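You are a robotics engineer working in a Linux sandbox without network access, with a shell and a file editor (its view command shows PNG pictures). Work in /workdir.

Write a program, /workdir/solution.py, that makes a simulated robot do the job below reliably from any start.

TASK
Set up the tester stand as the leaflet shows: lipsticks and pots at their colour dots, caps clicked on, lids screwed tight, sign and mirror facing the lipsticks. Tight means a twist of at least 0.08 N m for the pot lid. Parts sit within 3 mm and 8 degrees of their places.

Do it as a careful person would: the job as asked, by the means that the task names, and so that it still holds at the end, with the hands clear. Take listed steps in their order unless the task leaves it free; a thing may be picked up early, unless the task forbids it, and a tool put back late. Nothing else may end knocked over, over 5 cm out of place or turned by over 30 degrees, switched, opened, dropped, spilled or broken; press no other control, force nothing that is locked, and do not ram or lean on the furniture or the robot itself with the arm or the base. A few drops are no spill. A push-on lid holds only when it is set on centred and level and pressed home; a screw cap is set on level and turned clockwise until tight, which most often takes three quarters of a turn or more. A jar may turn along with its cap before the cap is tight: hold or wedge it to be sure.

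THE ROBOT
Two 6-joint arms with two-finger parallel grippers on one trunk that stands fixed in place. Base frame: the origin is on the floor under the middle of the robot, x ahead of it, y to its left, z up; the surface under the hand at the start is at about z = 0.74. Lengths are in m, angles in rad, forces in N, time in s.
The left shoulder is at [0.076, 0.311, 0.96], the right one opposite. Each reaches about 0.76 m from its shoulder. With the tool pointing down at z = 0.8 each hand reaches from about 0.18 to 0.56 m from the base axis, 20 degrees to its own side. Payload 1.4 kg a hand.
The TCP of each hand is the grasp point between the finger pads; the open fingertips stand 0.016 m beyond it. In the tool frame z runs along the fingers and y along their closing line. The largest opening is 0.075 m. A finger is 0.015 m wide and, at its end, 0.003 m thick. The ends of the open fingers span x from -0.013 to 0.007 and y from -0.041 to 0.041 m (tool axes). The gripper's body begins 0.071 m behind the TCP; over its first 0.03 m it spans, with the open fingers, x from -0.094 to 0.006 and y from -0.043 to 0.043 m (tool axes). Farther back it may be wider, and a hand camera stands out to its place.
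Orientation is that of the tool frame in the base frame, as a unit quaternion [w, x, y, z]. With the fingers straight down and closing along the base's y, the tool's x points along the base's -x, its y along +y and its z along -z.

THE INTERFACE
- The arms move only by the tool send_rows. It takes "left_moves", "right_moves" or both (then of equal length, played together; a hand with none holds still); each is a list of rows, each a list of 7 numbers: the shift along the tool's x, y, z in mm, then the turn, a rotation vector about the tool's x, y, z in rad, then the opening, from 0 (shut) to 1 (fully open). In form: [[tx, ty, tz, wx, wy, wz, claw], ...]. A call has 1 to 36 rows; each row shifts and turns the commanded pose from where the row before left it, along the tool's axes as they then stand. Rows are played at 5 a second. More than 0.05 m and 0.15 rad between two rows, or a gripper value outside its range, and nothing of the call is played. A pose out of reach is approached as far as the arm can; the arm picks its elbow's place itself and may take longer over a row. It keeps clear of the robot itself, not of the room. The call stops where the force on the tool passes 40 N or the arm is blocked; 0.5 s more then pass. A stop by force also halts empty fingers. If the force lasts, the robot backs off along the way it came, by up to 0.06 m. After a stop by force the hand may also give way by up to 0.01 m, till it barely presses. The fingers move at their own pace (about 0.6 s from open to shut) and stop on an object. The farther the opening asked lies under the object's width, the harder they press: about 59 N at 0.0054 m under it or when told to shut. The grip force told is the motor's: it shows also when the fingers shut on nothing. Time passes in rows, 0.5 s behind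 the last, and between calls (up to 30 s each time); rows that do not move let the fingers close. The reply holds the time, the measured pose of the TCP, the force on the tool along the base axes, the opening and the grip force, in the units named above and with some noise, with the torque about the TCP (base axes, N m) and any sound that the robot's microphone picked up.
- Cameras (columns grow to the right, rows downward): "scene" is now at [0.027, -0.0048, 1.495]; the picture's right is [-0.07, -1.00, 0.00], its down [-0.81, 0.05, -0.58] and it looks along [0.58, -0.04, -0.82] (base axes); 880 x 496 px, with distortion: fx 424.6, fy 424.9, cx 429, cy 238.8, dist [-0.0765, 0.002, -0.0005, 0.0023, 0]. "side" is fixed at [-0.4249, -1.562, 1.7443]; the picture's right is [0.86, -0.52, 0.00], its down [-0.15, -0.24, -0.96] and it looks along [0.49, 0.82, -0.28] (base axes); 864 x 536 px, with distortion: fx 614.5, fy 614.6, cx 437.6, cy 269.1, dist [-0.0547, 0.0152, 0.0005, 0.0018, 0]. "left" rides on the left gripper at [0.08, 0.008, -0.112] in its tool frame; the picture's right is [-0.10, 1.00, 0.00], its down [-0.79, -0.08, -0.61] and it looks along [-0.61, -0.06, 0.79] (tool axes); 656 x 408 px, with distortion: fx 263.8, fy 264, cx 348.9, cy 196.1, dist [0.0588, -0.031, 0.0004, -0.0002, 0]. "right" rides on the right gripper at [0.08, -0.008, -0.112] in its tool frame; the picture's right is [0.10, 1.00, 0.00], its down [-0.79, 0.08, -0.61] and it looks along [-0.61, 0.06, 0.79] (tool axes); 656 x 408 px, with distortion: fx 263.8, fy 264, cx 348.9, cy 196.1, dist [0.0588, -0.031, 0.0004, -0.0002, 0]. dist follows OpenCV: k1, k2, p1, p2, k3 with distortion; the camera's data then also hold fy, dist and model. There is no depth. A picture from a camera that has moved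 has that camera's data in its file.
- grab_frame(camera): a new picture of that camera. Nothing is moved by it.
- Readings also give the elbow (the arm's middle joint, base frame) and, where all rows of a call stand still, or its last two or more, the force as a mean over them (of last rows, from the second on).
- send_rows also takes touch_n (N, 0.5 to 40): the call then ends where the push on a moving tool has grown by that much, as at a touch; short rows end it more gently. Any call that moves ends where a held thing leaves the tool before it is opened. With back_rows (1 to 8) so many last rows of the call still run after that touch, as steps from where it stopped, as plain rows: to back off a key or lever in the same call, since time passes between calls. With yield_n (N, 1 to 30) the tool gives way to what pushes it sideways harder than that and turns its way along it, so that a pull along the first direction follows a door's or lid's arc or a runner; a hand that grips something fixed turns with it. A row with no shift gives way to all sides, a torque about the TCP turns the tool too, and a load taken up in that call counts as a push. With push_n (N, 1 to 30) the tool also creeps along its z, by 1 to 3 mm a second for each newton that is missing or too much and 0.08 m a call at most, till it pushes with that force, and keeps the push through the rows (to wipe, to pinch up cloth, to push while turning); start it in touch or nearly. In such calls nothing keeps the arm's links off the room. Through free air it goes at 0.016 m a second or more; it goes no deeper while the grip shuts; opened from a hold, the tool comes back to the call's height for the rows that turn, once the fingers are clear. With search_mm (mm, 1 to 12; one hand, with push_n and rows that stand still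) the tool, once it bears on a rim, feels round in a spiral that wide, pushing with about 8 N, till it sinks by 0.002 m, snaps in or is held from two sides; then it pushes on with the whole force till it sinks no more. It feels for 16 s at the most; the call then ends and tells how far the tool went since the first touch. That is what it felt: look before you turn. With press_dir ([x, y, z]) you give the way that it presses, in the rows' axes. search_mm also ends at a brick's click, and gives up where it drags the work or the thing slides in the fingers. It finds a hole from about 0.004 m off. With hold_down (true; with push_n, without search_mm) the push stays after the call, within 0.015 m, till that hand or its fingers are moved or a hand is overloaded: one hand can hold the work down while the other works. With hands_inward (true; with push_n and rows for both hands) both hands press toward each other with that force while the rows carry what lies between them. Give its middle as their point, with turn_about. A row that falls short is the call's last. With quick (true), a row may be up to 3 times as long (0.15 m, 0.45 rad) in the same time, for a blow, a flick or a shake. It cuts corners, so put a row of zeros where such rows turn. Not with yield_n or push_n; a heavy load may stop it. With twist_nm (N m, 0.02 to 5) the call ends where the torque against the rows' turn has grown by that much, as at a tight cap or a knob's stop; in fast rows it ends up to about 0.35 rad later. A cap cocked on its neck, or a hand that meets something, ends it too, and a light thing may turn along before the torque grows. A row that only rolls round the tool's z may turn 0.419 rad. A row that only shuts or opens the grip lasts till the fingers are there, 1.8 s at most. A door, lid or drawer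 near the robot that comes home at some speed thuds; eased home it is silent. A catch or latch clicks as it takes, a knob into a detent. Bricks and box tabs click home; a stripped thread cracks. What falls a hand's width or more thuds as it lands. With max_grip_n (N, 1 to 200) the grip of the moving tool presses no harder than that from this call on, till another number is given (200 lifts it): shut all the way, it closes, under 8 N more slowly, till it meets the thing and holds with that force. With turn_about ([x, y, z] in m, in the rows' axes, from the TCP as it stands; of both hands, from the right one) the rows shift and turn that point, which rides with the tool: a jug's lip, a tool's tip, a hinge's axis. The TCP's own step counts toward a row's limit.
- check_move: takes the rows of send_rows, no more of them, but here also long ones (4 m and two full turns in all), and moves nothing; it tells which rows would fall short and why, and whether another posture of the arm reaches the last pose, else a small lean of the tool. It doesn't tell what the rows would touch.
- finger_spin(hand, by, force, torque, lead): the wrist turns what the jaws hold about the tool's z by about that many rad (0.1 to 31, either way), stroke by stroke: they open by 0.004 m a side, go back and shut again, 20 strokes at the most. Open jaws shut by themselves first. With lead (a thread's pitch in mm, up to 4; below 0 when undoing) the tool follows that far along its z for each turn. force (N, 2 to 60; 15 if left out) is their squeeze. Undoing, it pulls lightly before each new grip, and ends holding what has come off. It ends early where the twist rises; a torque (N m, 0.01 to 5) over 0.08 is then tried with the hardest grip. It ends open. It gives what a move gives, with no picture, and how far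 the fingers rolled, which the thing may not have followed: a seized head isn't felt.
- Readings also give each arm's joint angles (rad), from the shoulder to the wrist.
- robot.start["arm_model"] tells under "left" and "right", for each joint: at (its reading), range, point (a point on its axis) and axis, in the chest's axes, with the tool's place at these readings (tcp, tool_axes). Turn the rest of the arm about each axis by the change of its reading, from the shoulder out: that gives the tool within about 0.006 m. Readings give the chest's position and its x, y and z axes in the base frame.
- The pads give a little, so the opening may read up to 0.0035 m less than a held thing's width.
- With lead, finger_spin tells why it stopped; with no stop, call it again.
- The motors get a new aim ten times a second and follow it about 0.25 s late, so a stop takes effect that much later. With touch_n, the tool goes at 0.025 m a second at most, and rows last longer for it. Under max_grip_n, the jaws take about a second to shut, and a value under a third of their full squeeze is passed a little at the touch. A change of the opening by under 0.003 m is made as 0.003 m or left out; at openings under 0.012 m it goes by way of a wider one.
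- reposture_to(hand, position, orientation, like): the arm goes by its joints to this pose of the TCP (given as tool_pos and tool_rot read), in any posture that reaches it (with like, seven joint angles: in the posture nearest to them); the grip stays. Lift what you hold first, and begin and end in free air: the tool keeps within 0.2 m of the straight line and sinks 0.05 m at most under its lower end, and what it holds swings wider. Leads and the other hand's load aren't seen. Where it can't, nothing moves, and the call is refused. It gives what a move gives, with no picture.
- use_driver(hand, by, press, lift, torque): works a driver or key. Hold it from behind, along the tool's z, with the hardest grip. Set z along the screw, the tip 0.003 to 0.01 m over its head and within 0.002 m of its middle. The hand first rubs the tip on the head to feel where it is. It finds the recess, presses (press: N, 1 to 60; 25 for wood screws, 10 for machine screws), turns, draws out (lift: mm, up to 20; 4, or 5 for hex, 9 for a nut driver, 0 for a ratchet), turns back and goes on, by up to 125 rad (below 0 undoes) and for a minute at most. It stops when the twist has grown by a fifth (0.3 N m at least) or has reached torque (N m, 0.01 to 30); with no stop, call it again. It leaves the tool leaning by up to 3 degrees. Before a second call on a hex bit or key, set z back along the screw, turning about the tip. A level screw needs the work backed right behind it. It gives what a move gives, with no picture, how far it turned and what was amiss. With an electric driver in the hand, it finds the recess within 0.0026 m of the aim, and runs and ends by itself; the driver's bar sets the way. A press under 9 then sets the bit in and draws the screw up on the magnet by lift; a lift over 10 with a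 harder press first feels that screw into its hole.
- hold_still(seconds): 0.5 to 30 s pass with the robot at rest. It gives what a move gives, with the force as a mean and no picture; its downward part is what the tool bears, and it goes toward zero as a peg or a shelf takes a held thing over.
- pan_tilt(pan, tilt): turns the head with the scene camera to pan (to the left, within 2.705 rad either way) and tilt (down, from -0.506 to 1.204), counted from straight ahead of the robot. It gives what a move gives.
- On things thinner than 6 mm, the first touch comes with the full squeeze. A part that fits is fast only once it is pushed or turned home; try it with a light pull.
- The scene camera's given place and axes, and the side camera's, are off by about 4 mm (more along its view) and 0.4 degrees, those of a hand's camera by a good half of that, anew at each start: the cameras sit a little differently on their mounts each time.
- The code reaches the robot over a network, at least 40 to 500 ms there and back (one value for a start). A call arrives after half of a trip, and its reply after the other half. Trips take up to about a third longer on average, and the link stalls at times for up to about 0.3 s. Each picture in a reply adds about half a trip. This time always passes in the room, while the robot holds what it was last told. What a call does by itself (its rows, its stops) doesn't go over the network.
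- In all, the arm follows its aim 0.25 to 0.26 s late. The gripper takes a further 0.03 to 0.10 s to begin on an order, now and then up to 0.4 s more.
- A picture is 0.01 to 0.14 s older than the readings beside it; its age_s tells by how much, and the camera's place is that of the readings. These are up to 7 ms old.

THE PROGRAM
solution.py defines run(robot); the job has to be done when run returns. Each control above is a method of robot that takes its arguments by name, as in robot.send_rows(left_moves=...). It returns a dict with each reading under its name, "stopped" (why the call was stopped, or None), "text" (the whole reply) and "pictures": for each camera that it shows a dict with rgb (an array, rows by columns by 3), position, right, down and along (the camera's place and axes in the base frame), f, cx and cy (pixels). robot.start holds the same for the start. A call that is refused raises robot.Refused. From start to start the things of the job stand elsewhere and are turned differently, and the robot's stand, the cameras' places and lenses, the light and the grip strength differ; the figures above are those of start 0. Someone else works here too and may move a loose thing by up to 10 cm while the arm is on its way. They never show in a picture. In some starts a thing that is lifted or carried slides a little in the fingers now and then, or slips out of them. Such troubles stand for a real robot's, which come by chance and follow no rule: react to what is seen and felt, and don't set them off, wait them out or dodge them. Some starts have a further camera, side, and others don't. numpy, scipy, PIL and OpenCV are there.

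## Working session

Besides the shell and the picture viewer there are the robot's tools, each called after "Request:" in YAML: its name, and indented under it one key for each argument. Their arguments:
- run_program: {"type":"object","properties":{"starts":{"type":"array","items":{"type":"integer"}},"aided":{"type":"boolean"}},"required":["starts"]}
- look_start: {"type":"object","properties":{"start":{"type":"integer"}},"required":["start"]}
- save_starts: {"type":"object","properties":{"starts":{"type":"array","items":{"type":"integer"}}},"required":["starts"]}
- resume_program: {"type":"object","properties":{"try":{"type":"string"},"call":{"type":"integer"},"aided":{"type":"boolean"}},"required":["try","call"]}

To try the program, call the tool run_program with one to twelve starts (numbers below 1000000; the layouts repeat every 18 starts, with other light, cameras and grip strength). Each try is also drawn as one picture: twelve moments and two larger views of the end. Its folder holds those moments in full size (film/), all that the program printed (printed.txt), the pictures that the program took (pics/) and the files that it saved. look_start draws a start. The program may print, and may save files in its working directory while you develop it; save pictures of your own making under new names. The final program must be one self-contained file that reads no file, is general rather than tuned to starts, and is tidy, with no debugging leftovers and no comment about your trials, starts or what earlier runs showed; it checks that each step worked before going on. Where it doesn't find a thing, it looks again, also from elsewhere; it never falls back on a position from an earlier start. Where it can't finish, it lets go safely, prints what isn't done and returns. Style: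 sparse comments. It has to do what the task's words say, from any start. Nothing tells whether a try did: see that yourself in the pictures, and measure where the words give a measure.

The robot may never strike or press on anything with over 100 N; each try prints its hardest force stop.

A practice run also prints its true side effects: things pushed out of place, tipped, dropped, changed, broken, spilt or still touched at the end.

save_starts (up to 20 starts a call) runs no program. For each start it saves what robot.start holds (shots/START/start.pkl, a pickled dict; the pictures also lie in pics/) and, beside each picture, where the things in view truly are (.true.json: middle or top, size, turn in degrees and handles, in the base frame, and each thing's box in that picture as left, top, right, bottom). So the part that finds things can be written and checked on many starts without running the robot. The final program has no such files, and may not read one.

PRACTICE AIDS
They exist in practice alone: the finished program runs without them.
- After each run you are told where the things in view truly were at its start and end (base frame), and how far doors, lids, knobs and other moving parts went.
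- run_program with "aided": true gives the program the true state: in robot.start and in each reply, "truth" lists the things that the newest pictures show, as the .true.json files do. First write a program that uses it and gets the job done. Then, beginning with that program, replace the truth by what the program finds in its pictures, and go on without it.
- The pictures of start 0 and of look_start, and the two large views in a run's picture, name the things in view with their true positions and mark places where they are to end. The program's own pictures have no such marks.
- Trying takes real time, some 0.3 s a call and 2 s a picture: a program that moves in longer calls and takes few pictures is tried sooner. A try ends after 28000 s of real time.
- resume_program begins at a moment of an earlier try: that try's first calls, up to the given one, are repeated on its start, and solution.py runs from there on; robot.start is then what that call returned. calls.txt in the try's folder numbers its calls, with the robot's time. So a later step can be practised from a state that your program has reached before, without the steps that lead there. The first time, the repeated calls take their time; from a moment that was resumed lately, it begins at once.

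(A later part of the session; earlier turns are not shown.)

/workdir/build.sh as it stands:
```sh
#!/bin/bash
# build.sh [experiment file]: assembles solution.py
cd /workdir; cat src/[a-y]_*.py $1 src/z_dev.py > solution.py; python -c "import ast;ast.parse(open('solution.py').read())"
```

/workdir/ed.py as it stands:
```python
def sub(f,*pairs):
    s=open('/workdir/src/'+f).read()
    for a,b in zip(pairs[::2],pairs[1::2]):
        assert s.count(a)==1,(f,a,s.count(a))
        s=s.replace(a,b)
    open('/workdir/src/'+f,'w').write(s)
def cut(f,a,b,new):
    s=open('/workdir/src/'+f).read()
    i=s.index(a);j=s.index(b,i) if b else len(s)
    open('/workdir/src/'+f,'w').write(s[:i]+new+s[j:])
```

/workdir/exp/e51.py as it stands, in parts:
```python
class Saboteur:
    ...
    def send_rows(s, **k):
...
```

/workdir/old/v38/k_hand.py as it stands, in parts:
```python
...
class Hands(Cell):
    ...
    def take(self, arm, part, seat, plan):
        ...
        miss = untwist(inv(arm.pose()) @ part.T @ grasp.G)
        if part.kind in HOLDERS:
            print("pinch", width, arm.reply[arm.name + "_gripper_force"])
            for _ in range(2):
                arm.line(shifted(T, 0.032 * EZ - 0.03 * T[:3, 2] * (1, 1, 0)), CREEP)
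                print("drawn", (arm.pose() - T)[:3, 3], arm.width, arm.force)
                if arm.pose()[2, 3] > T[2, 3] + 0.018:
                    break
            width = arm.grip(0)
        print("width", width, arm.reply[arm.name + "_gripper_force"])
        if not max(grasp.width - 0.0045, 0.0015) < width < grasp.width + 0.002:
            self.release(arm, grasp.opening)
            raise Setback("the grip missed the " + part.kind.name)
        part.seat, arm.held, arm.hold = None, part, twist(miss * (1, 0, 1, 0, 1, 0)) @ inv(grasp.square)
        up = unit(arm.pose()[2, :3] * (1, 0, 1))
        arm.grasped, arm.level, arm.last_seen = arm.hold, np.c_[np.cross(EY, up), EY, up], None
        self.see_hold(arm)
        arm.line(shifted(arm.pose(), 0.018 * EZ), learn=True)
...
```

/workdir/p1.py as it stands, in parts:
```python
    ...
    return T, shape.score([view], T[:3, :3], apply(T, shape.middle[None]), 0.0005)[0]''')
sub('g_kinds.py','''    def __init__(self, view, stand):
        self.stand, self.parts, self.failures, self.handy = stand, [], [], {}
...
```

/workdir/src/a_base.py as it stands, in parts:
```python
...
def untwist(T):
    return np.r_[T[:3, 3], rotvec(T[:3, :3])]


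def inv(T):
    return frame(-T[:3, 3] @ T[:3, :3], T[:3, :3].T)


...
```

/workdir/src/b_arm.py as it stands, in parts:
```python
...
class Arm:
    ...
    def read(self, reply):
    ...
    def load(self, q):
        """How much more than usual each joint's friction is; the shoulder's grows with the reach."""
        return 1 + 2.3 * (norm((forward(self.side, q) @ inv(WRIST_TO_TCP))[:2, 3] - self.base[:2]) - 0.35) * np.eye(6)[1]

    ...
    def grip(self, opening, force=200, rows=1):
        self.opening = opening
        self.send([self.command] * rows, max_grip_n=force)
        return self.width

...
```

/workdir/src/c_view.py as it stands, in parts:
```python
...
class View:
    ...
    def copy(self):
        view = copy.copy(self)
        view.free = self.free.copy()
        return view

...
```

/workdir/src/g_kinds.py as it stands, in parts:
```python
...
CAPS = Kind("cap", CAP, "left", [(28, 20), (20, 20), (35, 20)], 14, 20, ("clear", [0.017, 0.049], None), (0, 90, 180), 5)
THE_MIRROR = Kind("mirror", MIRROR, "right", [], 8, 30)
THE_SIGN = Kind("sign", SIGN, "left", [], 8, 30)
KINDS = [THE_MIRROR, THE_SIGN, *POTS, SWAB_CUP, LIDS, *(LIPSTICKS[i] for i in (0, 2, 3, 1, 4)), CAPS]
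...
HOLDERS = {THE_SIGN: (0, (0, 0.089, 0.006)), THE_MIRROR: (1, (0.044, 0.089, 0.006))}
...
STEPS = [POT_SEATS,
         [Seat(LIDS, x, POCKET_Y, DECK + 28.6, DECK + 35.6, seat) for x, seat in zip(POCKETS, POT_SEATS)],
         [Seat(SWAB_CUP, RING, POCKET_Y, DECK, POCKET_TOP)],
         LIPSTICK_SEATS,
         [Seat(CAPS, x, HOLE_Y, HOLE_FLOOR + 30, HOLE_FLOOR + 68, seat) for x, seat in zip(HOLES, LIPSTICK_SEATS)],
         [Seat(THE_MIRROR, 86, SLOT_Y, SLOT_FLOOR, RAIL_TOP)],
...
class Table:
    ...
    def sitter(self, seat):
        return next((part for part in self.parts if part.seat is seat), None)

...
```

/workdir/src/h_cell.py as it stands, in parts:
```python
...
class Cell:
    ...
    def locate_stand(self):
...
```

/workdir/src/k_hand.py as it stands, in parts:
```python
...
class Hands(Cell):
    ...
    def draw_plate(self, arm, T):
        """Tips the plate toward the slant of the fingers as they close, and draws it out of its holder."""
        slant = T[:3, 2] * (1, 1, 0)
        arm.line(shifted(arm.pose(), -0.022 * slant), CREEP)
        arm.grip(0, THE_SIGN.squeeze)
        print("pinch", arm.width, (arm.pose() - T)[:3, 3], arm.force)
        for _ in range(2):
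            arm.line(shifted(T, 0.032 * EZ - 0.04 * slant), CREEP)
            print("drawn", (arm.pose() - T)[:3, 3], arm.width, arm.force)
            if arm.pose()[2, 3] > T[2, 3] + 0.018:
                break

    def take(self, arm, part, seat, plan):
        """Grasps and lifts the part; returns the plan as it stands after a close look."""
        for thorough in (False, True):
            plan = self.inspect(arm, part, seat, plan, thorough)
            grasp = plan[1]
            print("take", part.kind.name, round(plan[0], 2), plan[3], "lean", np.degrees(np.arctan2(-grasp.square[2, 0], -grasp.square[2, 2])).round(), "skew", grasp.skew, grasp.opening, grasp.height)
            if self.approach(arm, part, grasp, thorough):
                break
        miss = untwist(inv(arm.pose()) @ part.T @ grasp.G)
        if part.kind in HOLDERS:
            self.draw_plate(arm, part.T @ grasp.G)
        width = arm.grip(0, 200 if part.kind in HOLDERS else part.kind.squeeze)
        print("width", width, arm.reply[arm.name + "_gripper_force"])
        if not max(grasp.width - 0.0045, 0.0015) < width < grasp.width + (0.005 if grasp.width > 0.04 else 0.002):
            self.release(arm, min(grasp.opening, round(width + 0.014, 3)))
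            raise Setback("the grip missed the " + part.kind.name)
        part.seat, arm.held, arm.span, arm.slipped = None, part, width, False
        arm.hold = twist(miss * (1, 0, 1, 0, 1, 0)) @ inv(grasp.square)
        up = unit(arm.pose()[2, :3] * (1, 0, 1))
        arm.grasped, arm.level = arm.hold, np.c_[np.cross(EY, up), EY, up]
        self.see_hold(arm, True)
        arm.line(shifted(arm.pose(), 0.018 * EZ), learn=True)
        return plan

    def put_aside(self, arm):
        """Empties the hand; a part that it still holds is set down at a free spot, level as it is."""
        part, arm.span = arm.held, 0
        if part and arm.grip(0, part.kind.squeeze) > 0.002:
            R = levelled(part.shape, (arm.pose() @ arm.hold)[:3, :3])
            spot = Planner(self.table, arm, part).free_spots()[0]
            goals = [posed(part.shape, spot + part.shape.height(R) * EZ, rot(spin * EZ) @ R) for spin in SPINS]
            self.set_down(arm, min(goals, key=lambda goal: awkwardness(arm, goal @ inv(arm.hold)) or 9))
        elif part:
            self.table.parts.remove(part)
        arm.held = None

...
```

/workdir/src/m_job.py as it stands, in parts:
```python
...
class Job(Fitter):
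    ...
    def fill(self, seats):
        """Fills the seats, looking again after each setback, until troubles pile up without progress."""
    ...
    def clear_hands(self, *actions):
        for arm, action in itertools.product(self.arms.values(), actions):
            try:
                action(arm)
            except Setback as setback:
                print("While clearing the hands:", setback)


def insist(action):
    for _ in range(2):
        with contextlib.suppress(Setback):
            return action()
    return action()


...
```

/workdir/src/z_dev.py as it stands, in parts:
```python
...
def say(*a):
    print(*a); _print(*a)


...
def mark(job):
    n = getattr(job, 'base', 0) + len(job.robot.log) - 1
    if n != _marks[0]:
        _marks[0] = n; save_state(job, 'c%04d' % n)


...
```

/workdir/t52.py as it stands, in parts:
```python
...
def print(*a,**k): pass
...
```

```bash
cd /workdir && cat src/b_arm.py | sed -n 40,236p; cat src/z_dev.py; ls exp | tail -8; cat st.py; cat exp/e51.py | head -60
```

```text
class Arm:
    """Joint-wise control that takes out the joints' friction, on a model calibrated by the hand camera."""

    def __init__(self, robot, name):
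        self.robot, self.name = robot, name
        self.side = s = -1 if name == "left" else 1
        self.base = np.array([0.06, -0.3 * s, 0])
        axes = np.array([[0.0973 * s, 0.9953, 0], [-0.7869, 0.0769 * s, -0.6123], [-0.6094, 0.0596 * s, 0.7907]])
        self.nominal_mount = frame((0.08, -0.008 * s, -0.112), rot(rotvec(axes.T)))
        self.tune(CALIBRATION_MEAN)
        self.lag, self.snaps, self.span, self.slipped = LAG.copy(), 0, 0, False
        self.read(robot.start)
        self.command, self.aim, self.opening = self.q, forward(s, self.q), self.width
        self.held, self.calls = None, 0

    def read(self, reply):
        self.reply = reply
        self.snaps += "heard: snap" in reply["text"]
        self.slipped |= "left the tool" in reply["text"]
        self.width = reply[self.name + "_gripper_width"]
        self.force = np.array(reply[self.name + "_force"])
        q, p = np.delete(reply[self.name + "_joint angles"], 2), reply[self.name + "_tool_pos"]
        self.q = gauss_newton(lambda y: np.r_[(forward(self.side, y)[:3, 3] - p) * 4, y - q], q, 1)[0]

    def drag(self):
        return np.tanh((self.command - self.q) / 0.005)

    def tune(self, x):
        lean, middle = frame(R=rot(np.r_[x[15:17], 0])), forward(self.side, Q_MIDDLE)[:3, 3]
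        self.shoulder = shifted(lean, middle + x[12:15] - apply(lean, forward(self.side, Q_MIDDLE + x[:6])[:3, 3]))
        self.x, self.mount = x, self.nominal_mount @ twist(x[17:])

    def model(self, q, drag):
        return self.shoulder @ forward(self.side, q + self.x[:6] + self.x[6:12] * (q - Q_MIDDLE) - BACKLASH * drag)

    def pose(self):
        return self.model(self.q, self.drag())

    def joints(self, T, overroll=0.0):
        """The readings at which the tool truly has this pose, or None if it is out of reach."""
        q = backward(self.side, inv(self.shoulder) @ T)
        if q is None:
            return None
        q = (q - self.x[:6] + self.x[6:12] * Q_MIDDLE) / (1 + self.x[6:12])
        within = np.clip(q, Q_LOW, Q_HIGH)
        return within if (within == q)[:5].all() and abs(within - q)[5] <= overroll else None

    def room(self, q):
        """How far the hand is from the robot's own body, as the robot reckons it."""
        T = forward(self.side, q)
        if T[0, 3] > 0.4:
            return 0.05
        points = np.vstack([apply(T, hand_points(0.03)), apply(forward(self.side, np.r_[q[:5], 0]), WRIST_POINTS)])
        return clearance(points, [ROBOT_PLATE, solid(frame(self.base + (-0.04, 0, 0.9)), (0.16, 0.1, 0.35))], 0.05)

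    def nearest(self, T):
        """Joints that bring the TCP to its place in T with the least outward lean, or else as near as can be."""
        axis = unit(np.cross(T[:3, 3] - self.base, EZ))
        for lean in np.arange(0, 0.9, 0.015):
            q = self.joints(frame(T[:3, 3], rot(axis * lean) @ T[:3, :3]), 0.2)
            if q is not None:
                return q
        print("NOTE out of reach")
        return least_squares(lambda y: untwist(inv(T) @ self.model(y, 0)) * (1, 1, 1, 0.05, 0.05, 0.05),
                             np.clip(self.q, Q_LOW, Q_HIGH), bounds=(Q_LOW, Q_HIGH), max_nfev=30).x

    def check_hold(self):
        if self.span and (self.slipped or abs(self.width - self.span) > 2.5 * MM):
            self.span = 0
            raise Setback("the %s has slipped from the fingers" % self.held.kind.name)

    def send(self, commands, **options):
        self.check_hold()
        stopped = self.play(commands, **options)
        self.check_hold()
        return stopped

    def play(self, commands, **options):
        """Plays one row for each joint command; returns what stopped it."""
        for first in range(0, len(commands), 36):
            chunk = commands[first:first + 36]
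            rows = []
            for q in chunk:
                row = np.round(untwist(inv(self.aim) @ forward(self.side, q)), 4)
                self.aim = self.aim @ twist(row)
                rows.append([*np.round(row * (1e3, 1e3, 1e3, 1, 1, 1), 4).tolist(), min(self.opening / OPEN, 1.0)])
            try:
                reply = self.robot.send_rows(**{self.name + "_moves": rows}, **options)
            except self.robot.Refused as refusal:
                self.anchor()
                return str(refusal)
            self.command, self.calls = chunk[-1], self.calls + 1
            self.read(reply)
            if reply["stopped"] or "out of reach" in reply["text"]:
                self.anchor()
                return reply["stopped"] or "the arm fell short"
        return None

    def anchor(self):
        """Makes the command known again after the robot has changed it by itself."""
        self.command = np.clip(self.q, Q_LOW - 0.2 * np.eye(6)[2], Q_HIGH)
        self.aim, self.calls = forward(self.side, self.command), 0
        with contextlib.suppress(self.robot.Refused):
            self.read(self.robot.reposture_to(
                hand=self.name, position=self.aim[:3, 3].tolist(), like=np.insert(self.command, 2, 0).tolist(),
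                orientation=np.roll(Rotation.from_matrix(self.aim[:3, :3]).as_quat(), 1).tolist()))

    def between(self, a, b, step, ease):
        A, B = forward(self.side, a), forward(self.side, b)
        rows = max(norm(B[:3, 3] - A[:3, 3]) / step, norm(rotvec(A[:3, :3].T @ B[:3, :3])) / min(0.12, step * 8),
                   np.abs(b - a).max() / min(0.16, step * 8), 1e-3)
        at = np.linspace(0, 1, int(np.ceil(rows)) + 1)[1:]
        if ease:
            at = np.r_[at[:-1], 1 - at[0] * np.array([0.45, 0.15, 0.03, 0] if step == FAST else [0.3, 0])]
        return [a + (b - a) * t for t in at]

    def load(self, q):
        """How much more than usual each joint's friction is; the shoulder's grows with the reach."""
        return 1 + 2.3 * (norm((forward(self.side, q) @ inv(WRIST_TO_TCP))[:2, 3] - self.base[:2]) - 0.35) * np.eye(6)[1]

    def drive(self, path, step, learn=False, **options):
        """Goes through joint targets; each joint is commanded ahead by what its friction takes, which can be
        learned from a slow move through free air."""
        commands, run = [self.command], np.zeros(6)
        last, lead = self.q, self.command - self.q
        for i, q in enumerate(path):
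            ahead = np.where(np.abs(q - last) > 1e-4, np.where(q > last, self.lag[1], self.lag[0]) * self.load(q), lead)
            if step < FAST and np.abs(ahead - lead).max() > 0.01:
                commands += self.between(commands[-1], last + ahead, 0.03, False)
            commands += self.between(commands[-1], q + ahead, step, i == len(path) - 1 and step > CREEP)
            run = np.where(run * (q - last) < 0, 0, run) + q - last
            last, lead = q, ahead
        stopped = self.send(commands[1:], **options)
        if learn and not stopped:
            change = np.clip((self.command - self.q) / self.load(self.q) - self.lag, -0.008, 0.008)
            self.lag = np.clip(self.lag + 0.35 * np.array([run < -0.006, run > 0.006]) * change, LAG - 0.7 * LAG[1], LAG + 0.7 * LAG[1])
        return stopped

    def move(self, poses, step=FAST, **options):
        stopped = self.drive([self.nearest(T) for T in poses], step, **options)
        if stopped:
            raise Setback("the arm was stopped: " + stopped)

    def line(self, T, step=SLOW, **options):
        """Goes straight to T; joints that would hardly move are left alone."""
        start = self.pose()
        d = untwist(inv(start) @ T)
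        count = int(norm(d[:3]) / 0.03 + norm(d[3:]) / 0.3) + 1
        path = np.array([self.nearest(start @ twist(d * i / count)) for i in range(1, count + 1)])
        path = np.where(np.ptp(path, axis=0) < 0.006, path[-1], path)
        change = path - (self.q - BACKLASH * self.drag())
        change[:, np.abs(change).max(0) < (0.002, 0.002, 0.002, 0.002, 0.002, 0.008)] = 0
        return self.drive(self.q + change, step, **options)

    def wrist_step(self, shift):
        """The turn of the wrist that moves the held part's foot sideways by this much."""
        ways = np.eye(6)[3:5]
        J = np.stack([((self.model(self.q + 1e-4 * way, 0) - self.model(self.q, 0)) @ self.hold)[:2, 3] / 1e-4 for way in ways], 1)
        return np.linalg.solve(J, shift[:2]) @ ways

    def push(self, force):
        """Bears on what the tool touches with this force, without the soft wrist giving way."""
        J = np.stack([(self.model(self.q + 1e-4 * way, 0) - self.model(self.q, 0))[:3, 3] / 1e-4 for way in np.eye(6)])
        give = J @ force / STIFFNESS
        return self.send(self.between(self.command, self.q + give + np.clip(give, *self.lag), SLOW, True))

    def relax(self):
        self.send(self.between(self.command, self.q + np.clip(self.command - self.q, *self.lag / 2), 0.02, False))

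    def grip(self, opening, force=200, rows=1):
        self.opening = opening
        self.send([self.command] * rows, max_grip_n=force)
        return self.width

    def regrip(self):
        """Lets the held part right itself where it stands, and takes it again."""
        span, self.span = self.span, 0
        self.relax()
        self.grip(round(span + 0.009, 3))
        self.grip(0, self.held.kind.squeeze)
        self.span = span

    def look(self):
        for _ in range(3):
            view = View(self.robot.grab_frame(camera=self.name)["pictures"][self.name])
            if norm(untwist(inv(view.T) @ forward(self.side, self.q) @ self.nominal_mount)[3:]) < 0.009:
                break
            print("moving")
            self.send([self.command])
        view.q, view.drag, view.width = self.q, self.drag(), self.width
        view.tool = self.pose()
        view.T = view.tool @ self.mount
        view.hide_fingers()
        return view


_print, _dbg, _rec = print, None, [None]


def print(*a):
    global _dbg
    _dbg = _dbg or open('dbg.txt', 'w')
    _print(*a, file=_dbg, flush=True)


class Recorder:
    """Development only: keeps every call and reply."""
    def __init__(s, robot):
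        s.robot, s.Refused, s.log = robot, robot.Refused, []
        s.start, s.clock = robot.start, robot.start['clock']
        s.truth = robot.start.get('truth')
        s.log.append(('start', {}, s.pack(robot.start)))
    def pack(s, r):
        r = dict(r)
        r['pictures'] = {c: {**p, 'rgb': cv2.imencode('.png', p['rgb'])[1]} for c, p in (r.get('pictures') or {}).items() if c != 'side'}
        return r
    def __getattr__(s, name):
        def call(**k):
            try: r = getattr(s.robot, name)(**k)
            except s.Refused as e:
                print('REFUSED', name, e); raise
            s.log.append((name, k, s.pack(r)))
            if r.get('truth') and k.get('camera') == 'scene': s.truth = r['truth']
            s.clock = r.get('clock', getattr(s, 'clock', 0))
            if r.get('stopped'): print('STOPPED', len(s.log) - 1, r['stopped'])
            if 'out of reach' in r['text']: print('SHORT', len(s.log) - 1, [l for l in r['text'].split('\n') if 'out of reach' in l][0][55:])
            for line in r['text'].split('\n'):
                if 'sound' in line or 'hear' in line: print('SOUND', len(s.log) - 1, line)
            return r
        return call


_run = run


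def run(robot):
    import pickle, traceback, time
    np.set_printoptions(precision=4, suppress=True, linewidth=170)
    rec = _rec[0] = Recorder(robot)
    try:
        _run(rec)
    except Exception:
        print(traceback.format_exc()); _print(traceback.format_exc()[-600:])
    finally:
        print('cpu', round(time.process_time()), 'calls', len(rec.log))
        pickle.dump(rec.log, open('log.pkl', 'wb'))


def say(*a):
    print(*a); _print(*a)


_marks = [None]


def mark(job):
    n = getattr(job, 'base', 0) + len(job.robot.log) - 1
    if n != _marks[0]:
        _marks[0] = n; save_state(job, 'c%04d' % n)


def keep_views(views):
    import pickle
    with open('views.pkl', 'ab') as f:
        pickle.dump((len(_rec[0].log) - 1, [{**{k: x for k, x in v.__dict__.items() if k not in ('rgb', 'free')}, 'png': cv2.imencode('.png', v.rgb)[1], 'free': cv2.imencode('.png', v.free)[1]} for v in views]), f)


def save_state(job, name):
    import pickle
    t, seats = job.table, [s for step in STEPS for s in step] + [SPARE_SLOT]
    pickle.dump(dict(new=True, tight=[seats.index(s) for s in job.tight],
        arms={h: dict(x=a.x, lag=a.lag, command=a.command, opening=a.opening, q=a.q, width=a.width, sightings=job.sightings[a],
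                      held=a.held and t.parts.index(a.held), hold=getattr(a, 'hold', None), grasped=getattr(a, 'grasped', None), aim=a.aim) for h, a in job.arms.items()},
        base=getattr(job, 'base', 0) + len(job.robot.log) - 1, active=job.active and job.active.name, head=job.head, stands=job.stands,
        table={k: v for k, v in t.__dict__.items() if k != 'parts'},
        parts=[(p.kind.name, p.T, p.seat and seats.index(p.seat)) for p in t.parts]), open(name + '.state', 'wb'))
    print('STATE', name, 'call', getattr(job, 'base', 0) + len(job.robot.log) - 1, job.robot.clock)


def load_state(job, pattern='*/*'):
    import pickle, glob
    found = [(sum(norm(v['q'] - job.arms[h].q) for h, v in d['arms'].items()), f, d) for f in sorted(glob.glob('/workdir/runs/' + pattern + '.state'))[::-1] for d in [pickle.load(open(f, 'rb'))]]
    gap, f, d = min(found, key=lambda x: x[0])
    print('LOADED', f, gap)
    job.base = d.get('base', 0)
    seats = [s for step in STEPS for s in step] + [SPARE_SLOT]
    job.tight = {seats[i] for i in d.get('tight', ())}
    t = job.table = Table.__new__(Table)
    t.failures = []; t.handy = {}; t.margin = 2 * MM; t.__dict__.update(d['table']); t.parts = []
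    for name, T, seat in d['parts']:
        if name == 'hoop': continue
        t.parts.append(Part([k for k in KINDS if k.name == name][0], T)); t.parts[-1].seat = None if seat is None else seats[seat]
    for h, v in d['arms'].items():
        a = job.arms[h]; a.tune(v['x']); job.sightings[a] = v['sightings']
        a.lag, a.command, a.opening, a.q, a.width, a.hold = v['lag'] if d.get('new') else a.lag, v['command'], v['opening'], v['q'], v['width'], v['hold']
        a.grasped, a.aim = v.get('grasped'), v.get('aim', forward(a.side, a.command))
        a.held = None if v['held'] is None else t.parts[v['held']]
    job.active, job.head, job.stands = job.arms.get(d['active']), d['head'], d['stands']


_fit_shape, _fits = fit_shape, []


def fit_shape(shape, view, T, *a, **k):
    import pickle, inspect
    out = _fit_shape(shape, view, T, *a, **k)
    name = [x.name for x in KINDS if x.shape.bodies is shape.bodies][0]
    with open('fits.pkl', 'ab') as f:
        pickle.dump(dict(who=inspect.stack(0)[1].function, name=name, T0=T, T=out[0], call=_rec[0] and len(_rec[0].log) - 1,
                         view={k: v for k, v in view.__dict__.items() if k not in ('rgb', 'free')}, free=cv2.imencode('.png', view.free)[1]), f)
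    return out
e5.py
e50.py
e51.py
e6.py
e60.py
e7.py
e8.py
e9.py
from lib import *
exec(open('/workdir/src/z_dev.py').read().split('def load_state')[1].split('_fit_shape')[0].join(['def load_state','']))
def stateat(run,call):
    d=glob.glob(f'/workdir/runs/{run}*')[0];log=loadlog(run);n=call
    while 'left_joint angles' not in log[n][2]: n-=1
    r=Replay(log);r.start=unpack(log[n][2]);r.i=call;job=Job(r);load_state(job,os.path.basename(d)+'/c%04d'%call);return job


class Saboteur:
    def __init__(s, robot, arm):
        s.robot, s.arm, s.Refused, s.doom = robot, arm, robot.Refused, None
    def __getattr__(s, name):
        return getattr(s.robot, name)
    def send_rows(s, **k):
        key = s.arm.name + '_moves'
        rows = k[key]
        if s.doom is None or not s.arm.held:
            s.doom = None
            return s.robot.send_rows(**k)
        if len(rows) <= s.doom:
            s.doom -= len(rows) + 2
            s.doom = max(s.doom, 0)
            return s.robot.send_rows(**k)
        n, s.doom = s.doom, None
        wide = min((s.arm.width + 0.012) / OPEN, 1)
        rows = rows[:n] + [r[:6] + [wide] for r in rows[n:n + 2]]
        r = s.robot.send_rows(**{key: rows})
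        r = s.robot.send_rows(**{key: [[0] * 6 + [wide]]})
        print('NOTE DROP', s.arm.held.kind.name, 'at', (apply(inv(_job[0].table.stand), np.array(r[s.arm.name + '_tool_pos'])) * 1e3).round())
        T = s.arm.model(np.delete(r[s.arm.name + '_joint angles'], 2), 0)
        if T[2, 3] < 0.86:
            s.robot.send_rows(**{key: [[0, 0, -15, 0, 0, 0, wide]] * 3})
        r = dict(s.robot.send_rows(**{key: [[0] * 7]}))
        r['stopped'] = 'dropped'
        return r


_job = [None]


_starts = {(0.2551, 0.4677, 0.961, 0.2656, -0.4571, 0.9598): 0, (0.2631, 0.4602, 1.0083, 0.2956, -0.1509, 1.0107): 1, (0.3409, 0.1971, 0.9632, 0.2655, -0.4568, 0.9601): 2, (0.2417, 0.4858, 0.9599, 0.277, -0.4394, 0.96): 3, (0.2577, 0.4691, 0.9606, 0.2665, -0.4553, 1.0035): 4, (0.2572, 0.4682, 0.9601, 0.2651, -0.4548, 1.0102): 5, (0.2552, 0.4744, 1.0204, 0.2717, -0.4521, 1.0014): 6, (0.2439, 0.4821, 0.9594, 0.2754, -0.44, 1.0037): 7, (0.2585, 0.4638, 0.9607, 0.2635, -0.4594, 0.9611): 8, (0.2601, 0.4654, 0.9599, 0.265, -0.458, 0.9604): 9, (0.2594, 0.4636, 0.9896, 0.2654, -0.4614, 0.9607): 10, (0.2261, 0.5008, 1.0106, 0.2878, -0.4168, 0.9587): 11, (0.2651, 0.4575, 0.962, 0.2574, -0.4663, 0.9611): 12, (0.2643, 0.4628, 1.0119, 0.2597, -0.4629, 0.9609): 13, (0.2773, 0.4457, 1.0026, 0.2491, -0.4787, 0.962): 14, (0.3045, 0.254, 0.9968, 0.3198, -0.1024, 0.9635): 15, (0.2623, 0.4635, 0.9972, 0.2652, -0.4635, 0.9613): 16, (0.3123, 0.2422, 0.9623, 0.2894, -0.422, 1.0162): 17}


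def run(robot):
    import random
    job = _job[0] = Job(robot)
    here = np.r_[robot.start['left_tool_pos'], robot.start['right_tool_pos']]
    number = _starts[min(_starts, key=lambda k: norm(here - k))]
    rng, doomed, take = random.Random(number + 100), set(), job.take
    kind = {0: 0, 2: 0, 12: 0, 5: 1, 3: 1, 4: 2, 7: 2, 6: 3, 9: 3, 10: 3, 15: 4, 16: 4, 13: 4}.get(number, number % 4)
    steps, victims = [((STEPS[0], STEPS[2]), STEPS[0] + STEPS[2]), (STEPS[:2], STEPS[1]), ((STEPS[3],), STEPS[3]),
                      ((STEPS[3][1:4], STEPS[4][1:4]), STEPS[4]), ((STEPS[0][:2], STEPS[1][1:2]), [])][kind]
    print('NOTE start', number, 'kind', kind)
    for arm in job.arms.values():
        arm.robot = Saboteur(robot, arm)
    def take_(arm, part, seat, plan):
        plan = take(arm, part, seat, plan)
        if plan[3] and seat not in doomed and seat in victims:
            doomed.add(seat)
            arm.robot.doom = rng.randint(5, 32) if kind != 3 else rng.choice((15, 30, 40, 45, 50))
        return plan
    job.take = take_
    travel = job.travel
    def travel_(arm, T):
        if len(robot.log) > 680: job.travel = travel; raise EOFError
        return travel(arm, T)
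```

```bash
cd /workdir && python - <<'E'
import pickle
L=pickle.load(open('runs/048_start67/log.pkl','rb'))
rows=[[float(x) for x in r] for r in L[996][1]['right_moves']]
open('exp/e61.py','w').write('''

def run(robot):
    rows = %r
    force, wait, split = eval(open('/workdir/variant.txt').read())
    def tell(tag, r):
        say(tag, r['right_tool_pos'], r['right_gripper_width'], r['right_gripper_force'], r['right_force'], r['stopped'])
    tell('pinch', robot.send_rows(right_moves=[[0] * 7], max_grip_n=force))
    for _ in range(wait):
        tell('wait', robot.send_rows(right_moves=[[0] * 7]))
    for i in range(0, 10, split):
        tell('draw', robot.send_rows(right_moves=rows[i:i + split]))
    tell('firm', robot.send_rows(right_moves=[[0] * 7], max_grip_n=200))
    tell('up', robot.send_rows(right_moves=[[0, 0, -5, 0, 0, 0, 0]] * 8))
    robot.grab_frame(camera='right')
''' % rows)
E
echo "8,0,10" > variant.txt; ./build.sh exp/e61.py
```

```text
(no output)
```

Request:
resume_program:
  try: "048_start67"
  call: 994

```text
start 67: the program ran to its end; ended at 1877 s after 5 calls; force stops 0; side effects: none; picture: runs/049_start67/film.png
truly, at the start (base frame, m): tester stand middle [0.534, -0.123, 0.76], turned -167.0 degrees; tester lipstick middle [0.53, 0.165, 0.78], turned -90.0 degrees; tester lipstick middle [0.395, 0.244, 0.749], turned 92.0 degrees; tester lipstick middle [0.462, 0.06, 0.774], turned -115.0 degrees; tester lipstick middle [0.53, 0.215, 0.78], turned -90.0 degrees; tester lipstick middle [0.392, 0.195, 0.749], turned -89.0 degrees; cream pot middle [0.495, -0.463, 0.764], turned -12.0 degrees; cream pot middle [0.476, -0.312, 0.764], turned 40.0 degrees; cream pot middle [0.502, -0.375, 0.764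], turned -92.0 degrees; swab cup middle [0.633, -0.466, 0.78], turned -100.0 degrees; tester sign middle [0.655, 0.19, 0.796], turned -90.0 degrees; tester mirror middle [0.668, -0.413, 0.796], turned -90.0 degrees; lipstick cap middle [0.597, 0.277, 0.756], turned 98.0 degrees; lipstick cap middle [0.613, 0.209, 0.756], turned -177.0 degrees; lipstick cap middle [0.581, 0.171, 0.756], turned 174.0 degrees; lipstick cap middle [0.59, 0.11, 0.767], turned 0.0 degrees
truly, at the end (base frame, m): tester stand middle [0.334, -0.041, 0.76], turned -91.0 degrees; tester lipstick middle [0.286, 0.06, 0.784], turned -144.0 degrees; tester lipstick middle [0.287, 0.009, 0.784], turned 121.0 degrees; tester lipstick middle [0.286, -0.041, 0.784], turned -165.0 degrees; tester lipstick middle [0.286, -0.091, 0.784], turned -161.0 degrees; tester lipstick middle [0.285, -0.141, 0.784], turned -86.0 degrees; cream pot middle [0.343, 0.057, 0.778], turned -93.0 degrees; cream pot middle [0.342, -0.007, 0.778], turned 87.0 degrees; cream pot middle [0.342, -0.071, 0.778], turned -93.0 degrees; swab cup middle [0.342, -0.139, 0.794], turned -10.0 degrees; tester sign middle [0.655, 0.19, 0.796], turned -90.0 degrees; tester mirror middle [0.67, -0.386, 0.762], turned -88.0 degrees; lipstick cap middle [0.285, -0.141, 0.803], turned 86.0 degrees; lipstick cap middle [0.286, -0.041, 0.803], turned -61.0 degrees; lipstick cap middle [0.287, 0.009, 0.803], turned -59.0 degrees; lipstick cap middle [0.286, 0.06, 0.803], turned 110.0 degrees
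pinch [0.6493, -0.4098, 0.8445] 0.0065 40.6 [4.2, -1.2, 1.2] None
draw [0.6438, -0.4151, 0.8718] 0.0 25.3 [0.3, 1.1, -0.3] stopped in row 10 (right hand): the held thing left the tool; the commanded pose is now the measured one
firm [0.6438, -0.4151, 0.8717] 0.0 26.0 [0.2, 0.0, 0.4] None
up [0.6316, -0.4142, 0.8923] 0.0 25.8 [7.2, -0.8, -0.2] None
```

```bash
cd /workdir && echo "8,0,2" > variant.txt
```

```text
(no output)
```

Request:
resume_program:
  try: "048_start67"
  call: 994

```text
start 67: the program ran to its end; ended at 1881 s after 9 calls; force stops 0; side effects: tester mirror is still touched; picture: runs/050_start67/film.png
truly, at the start (base frame, m): tester stand middle [0.534, -0.123, 0.76], turned -167.0 degrees; tester lipstick middle [0.53, 0.165, 0.78], turned -90.0 degrees; tester lipstick middle [0.395, 0.244, 0.749], turned 92.0 degrees; tester lipstick middle [0.462, 0.06, 0.774], turned -115.0 degrees; tester lipstick middle [0.53, 0.215, 0.78], turned -90.0 degrees; tester lipstick middle [0.392, 0.195, 0.749], turned -89.0 degrees; cream pot middle [0.495, -0.463, 0.764], turned -12.0 degrees; cream pot middle [0.476, -0.312, 0.764], turned 40.0 degrees; cream pot middle [0.502, -0.375, 0.764], turned -92.0 degrees; swab cup middle [0.633, -0.466, 0.78], turned -100.0 degrees; tester sign middle [0.655, 0.19, 0.796], turned -90.0 degrees; tester mirror middle [0.668, -0.413, 0.796], turned -90.0 degrees; lipstick cap middle [0.597, 0.277, 0.756], turned 98.0 degrees; lipstick cap middle [0.613, 0.209, 0.756], turned -177.0 degrees; lipstick cap middle [0.581, 0.171, 0.756], turned 174.0 degrees; lipstick cap middle [0.59, 0.11, 0.767], turned 0.0 degrees
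truly, at the end (base frame, m): tester stand middle [0.334, -0.041, 0.76], turned -91.0 degrees; tester lipstick middle [0.286, 0.06, 0.784], turned -144.0 degrees; tester lipstick middle [0.287, 0.009, 0.784], turned 121.0 degrees; tester lipstick middle [0.286, -0.041, 0.784], turned -165.0 degrees; tester lipstick middle [0.286, -0.091, 0.784], turned -161.0 degrees; tester lipstick middle [0.285, -0.141, 0.784], turned -86.0 degrees; cream pot middle [0.343, 0.057, 0.778], turned -93.0 degrees; cream pot middle [0.342, -0.007, 0.778], turned 87.0 degrees; cream pot middle [0.342, -0.071, 0.778], turned -93.0 degrees; swab cup middle [0.342, -0.139, 0.794], turned -10.0 degrees; tester sign middle [0.655, 0.19, 0.796], turned -90.0 degrees; tester mirror middle [0.66, -0.413, 0.868], turned -93.0 degrees; lipstick cap middle [0.285, -0.141, 0.803], turned 86.0 degrees; lipstick cap middle [0.286, -0.041, 0.803], turned -61.0 degrees; lipstick cap middle [0.287, 0.009, 0.803], turned -59.0 degrees; lipstick cap middle [0.286, 0.06, 0.803], turned 110.0 degrees
pinch [0.6493, -0.4098, 0.8445] 0.0065 40.6 [4.2, -1.2, 1.2] None
draw [0.6439, -0.4138, 0.8493] 0.0061 8.4 [1.3, 1.1, -1.5] None
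draw [0.6416, -0.4146, 0.8504] 0.0054 6.6 [0.9, 0.3, -2.3] None
draw [0.639, -0.4151, 0.8521] 0.0051 4.9 [-1.7, -0.3, -4.6] None
draw [0.6403, -0.4155, 0.8644] 0.0031 52.1 [3.0, -0.6, -2.3] None
draw [0.6411, -0.415, 0.8704] 0.0037 11.7 [1.3, -0.8, -2.9] None
firm [0.6413, -0.4155, 0.873] 0.0031 51.3 [3.7, -1.1, -2.6] None
up [0.6332, -0.4151, 0.9218] 0.0031 52.2 [9.4, -0.3, 0.8] None
```

```bash
cd /workdir && echo "200,0,10" > variant.txt
```

```text
(no output)
```

Request:
resume_program:
  try: "048_start67"
  call: 994

```text
start 67: the program ran to its end; ended at 1876 s after 5 calls; force stops 0; side effects: tester mirror is still touched; picture: runs/051_start67/film.png
truly, at the start (base frame, m): tester stand middle [0.534, -0.123, 0.76], turned -167.0 degrees; tester lipstick middle [0.53, 0.165, 0.78], turned -90.0 degrees; tester lipstick middle [0.395, 0.244, 0.749], turned 92.0 degrees; tester lipstick middle [0.462, 0.06, 0.774], turned -115.0 degrees; tester lipstick middle [0.53, 0.215, 0.78], turned -90.0 degrees; tester lipstick middle [0.392, 0.195, 0.749], turned -89.0 degrees; cream pot middle [0.495, -0.463, 0.764], turned -12.0 degrees; cream pot middle [0.476, -0.312, 0.764], turned 40.0 degrees; cream pot middle [0.502, -0.375, 0.764], turned -92.0 degrees; swab cup middle [0.633, -0.466, 0.78], turned -100.0 degrees; tester sign middle [0.655, 0.19, 0.796], turned -90.0 degrees; tester mirror middle [0.668, -0.413, 0.796], turned -90.0 degrees; lipstick cap middle [0.597, 0.277, 0.756], turned 98.0 degrees; lipstick cap middle [0.613, 0.209, 0.756], turned -177.0 degrees; lipstick cap middle [0.581, 0.171, 0.756], turned 174.0 degrees; lipstick cap middle [0.59, 0.11, 0.767], turned 0.0 degrees
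truly, at the end (base frame, m): tester stand middle [0.334, -0.041, 0.76], turned -91.0 degrees; tester lipstick middle [0.286, 0.06, 0.784], turned -144.0 degrees; tester lipstick middle [0.287, 0.009, 0.784], turned 121.0 degrees; tester lipstick middle [0.286, -0.041, 0.784], turned -165.0 degrees; tester lipstick middle [0.286, -0.091, 0.784], turned -161.0 degrees; tester lipstick middle [0.285, -0.141, 0.784], turned -86.0 degrees; cream pot middle [0.343, 0.057, 0.778], turned -93.0 degrees; cream pot middle [0.342, -0.007, 0.778], turned 87.0 degrees; cream pot middle [0.342, -0.071, 0.778], turned -93.0 degrees; swab cup middle [0.342, -0.139, 0.794], turned -10.0 degrees; tester sign middle [0.655, 0.19, 0.796], turned -90.0 degrees; tester mirror middle [0.657, -0.414, 0.876], turned -93.0 degrees; lipstick cap middle [0.285, -0.141, 0.803], turned 86.0 degrees; lipstick cap middle [0.286, -0.041, 0.803], turned -61.0 degrees; lipstick cap middle [0.287, 0.009, 0.803], turned -59.0 degrees; lipstick cap middle [0.286, 0.06, 0.803], turned 110.0 degrees
pinch [0.648, -0.4101, 0.8459] 0.0041 51.2 [8.5, -2.1, 0.6] None
draw [0.6466, -0.4156, 0.8778] 0.0031 51.4 [3.6, 0.7, -2.5] None
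firm [0.6451, -0.4157, 0.8773] 0.0031 52.9 [3.8, -0.4, -3.0] None
up [0.6343, -0.4147, 0.9212] 0.0031 52.2 [9.1, -1.0, 0.8] None
```

```bash
cd /workdir && cat exp/e60.py; cat t55.py; python - <<'E'
from ed import *
sub('k_hand.py','''        arm.grip(0, THE_SIGN.squeeze)
        print("pinch"''','''        arm.grip(0)
        print("pinch"''','arm.grip(0, 200 if part.kind in HOLDERS else part.kind.squeeze)','arm.grip(0, part.kind.squeeze)')
sub('g_kinds.py','"right", [], 8, 30)','"right", [], 200, 30)','"left", [], 8, 30)','"left", [], 200, 30)')
E
cat > exp/e62.py <<'E'


def run(robot):
    job = Job(robot)
    insist(job.prepare)
    insist(job.bring_stand)
    job.locate_stand()
    before = [m.copy() for m in job.table.mats]
    job.table.parts = [p for p in job.table.parts]
    for seats in STEPS[-2:]:
        mark(job)
        job.patience = 2
        job.fill(seats)
    job.clear_hands(job.put_aside, job.park)
    job.locate_stand()
    say('mats', [(untwist(inv(a) @ b)[[0, 1, 5]] * 1e3).round() for a, b in zip(before, job.table.mats)], [bool(job.table.sitter(s[0])) for s in STEPS[-2:]])
E
./build.sh exp/e62.py
```

```text
def run(robot):
    job = Job(robot)
    job.prepare()
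    job.bring_stand()
    mark(job)
    job.clear_hands(job.put_aside, job.park)
exec(open("lib.py").read())
for run in sys.argv[1:]:
  log=loadlog(run);out=[];head=None
  for i,(n,k,r) in enumerate(log):
    if n=='grab_frame' and k['camera']=='scene':
        view=View(unpack(r)['pictures']['scene'])
        if head is None:
            T=find_stand(view,[]);head=flattened(T)@inv(T)
        view.T=head@view.T
        m=find_mats(view)
        out.append(np.r_[m[0][:2,3]*1e3,np.degrees(heading(m[0][:3,0])),m[1][:2,3]*1e3,np.degrees(heading(m[1][:3,0]))])
  out=np.array(out);print(run,out[0].round(),len(out),np.abs(out-out[0]).max(0).round(),flush=True)
```

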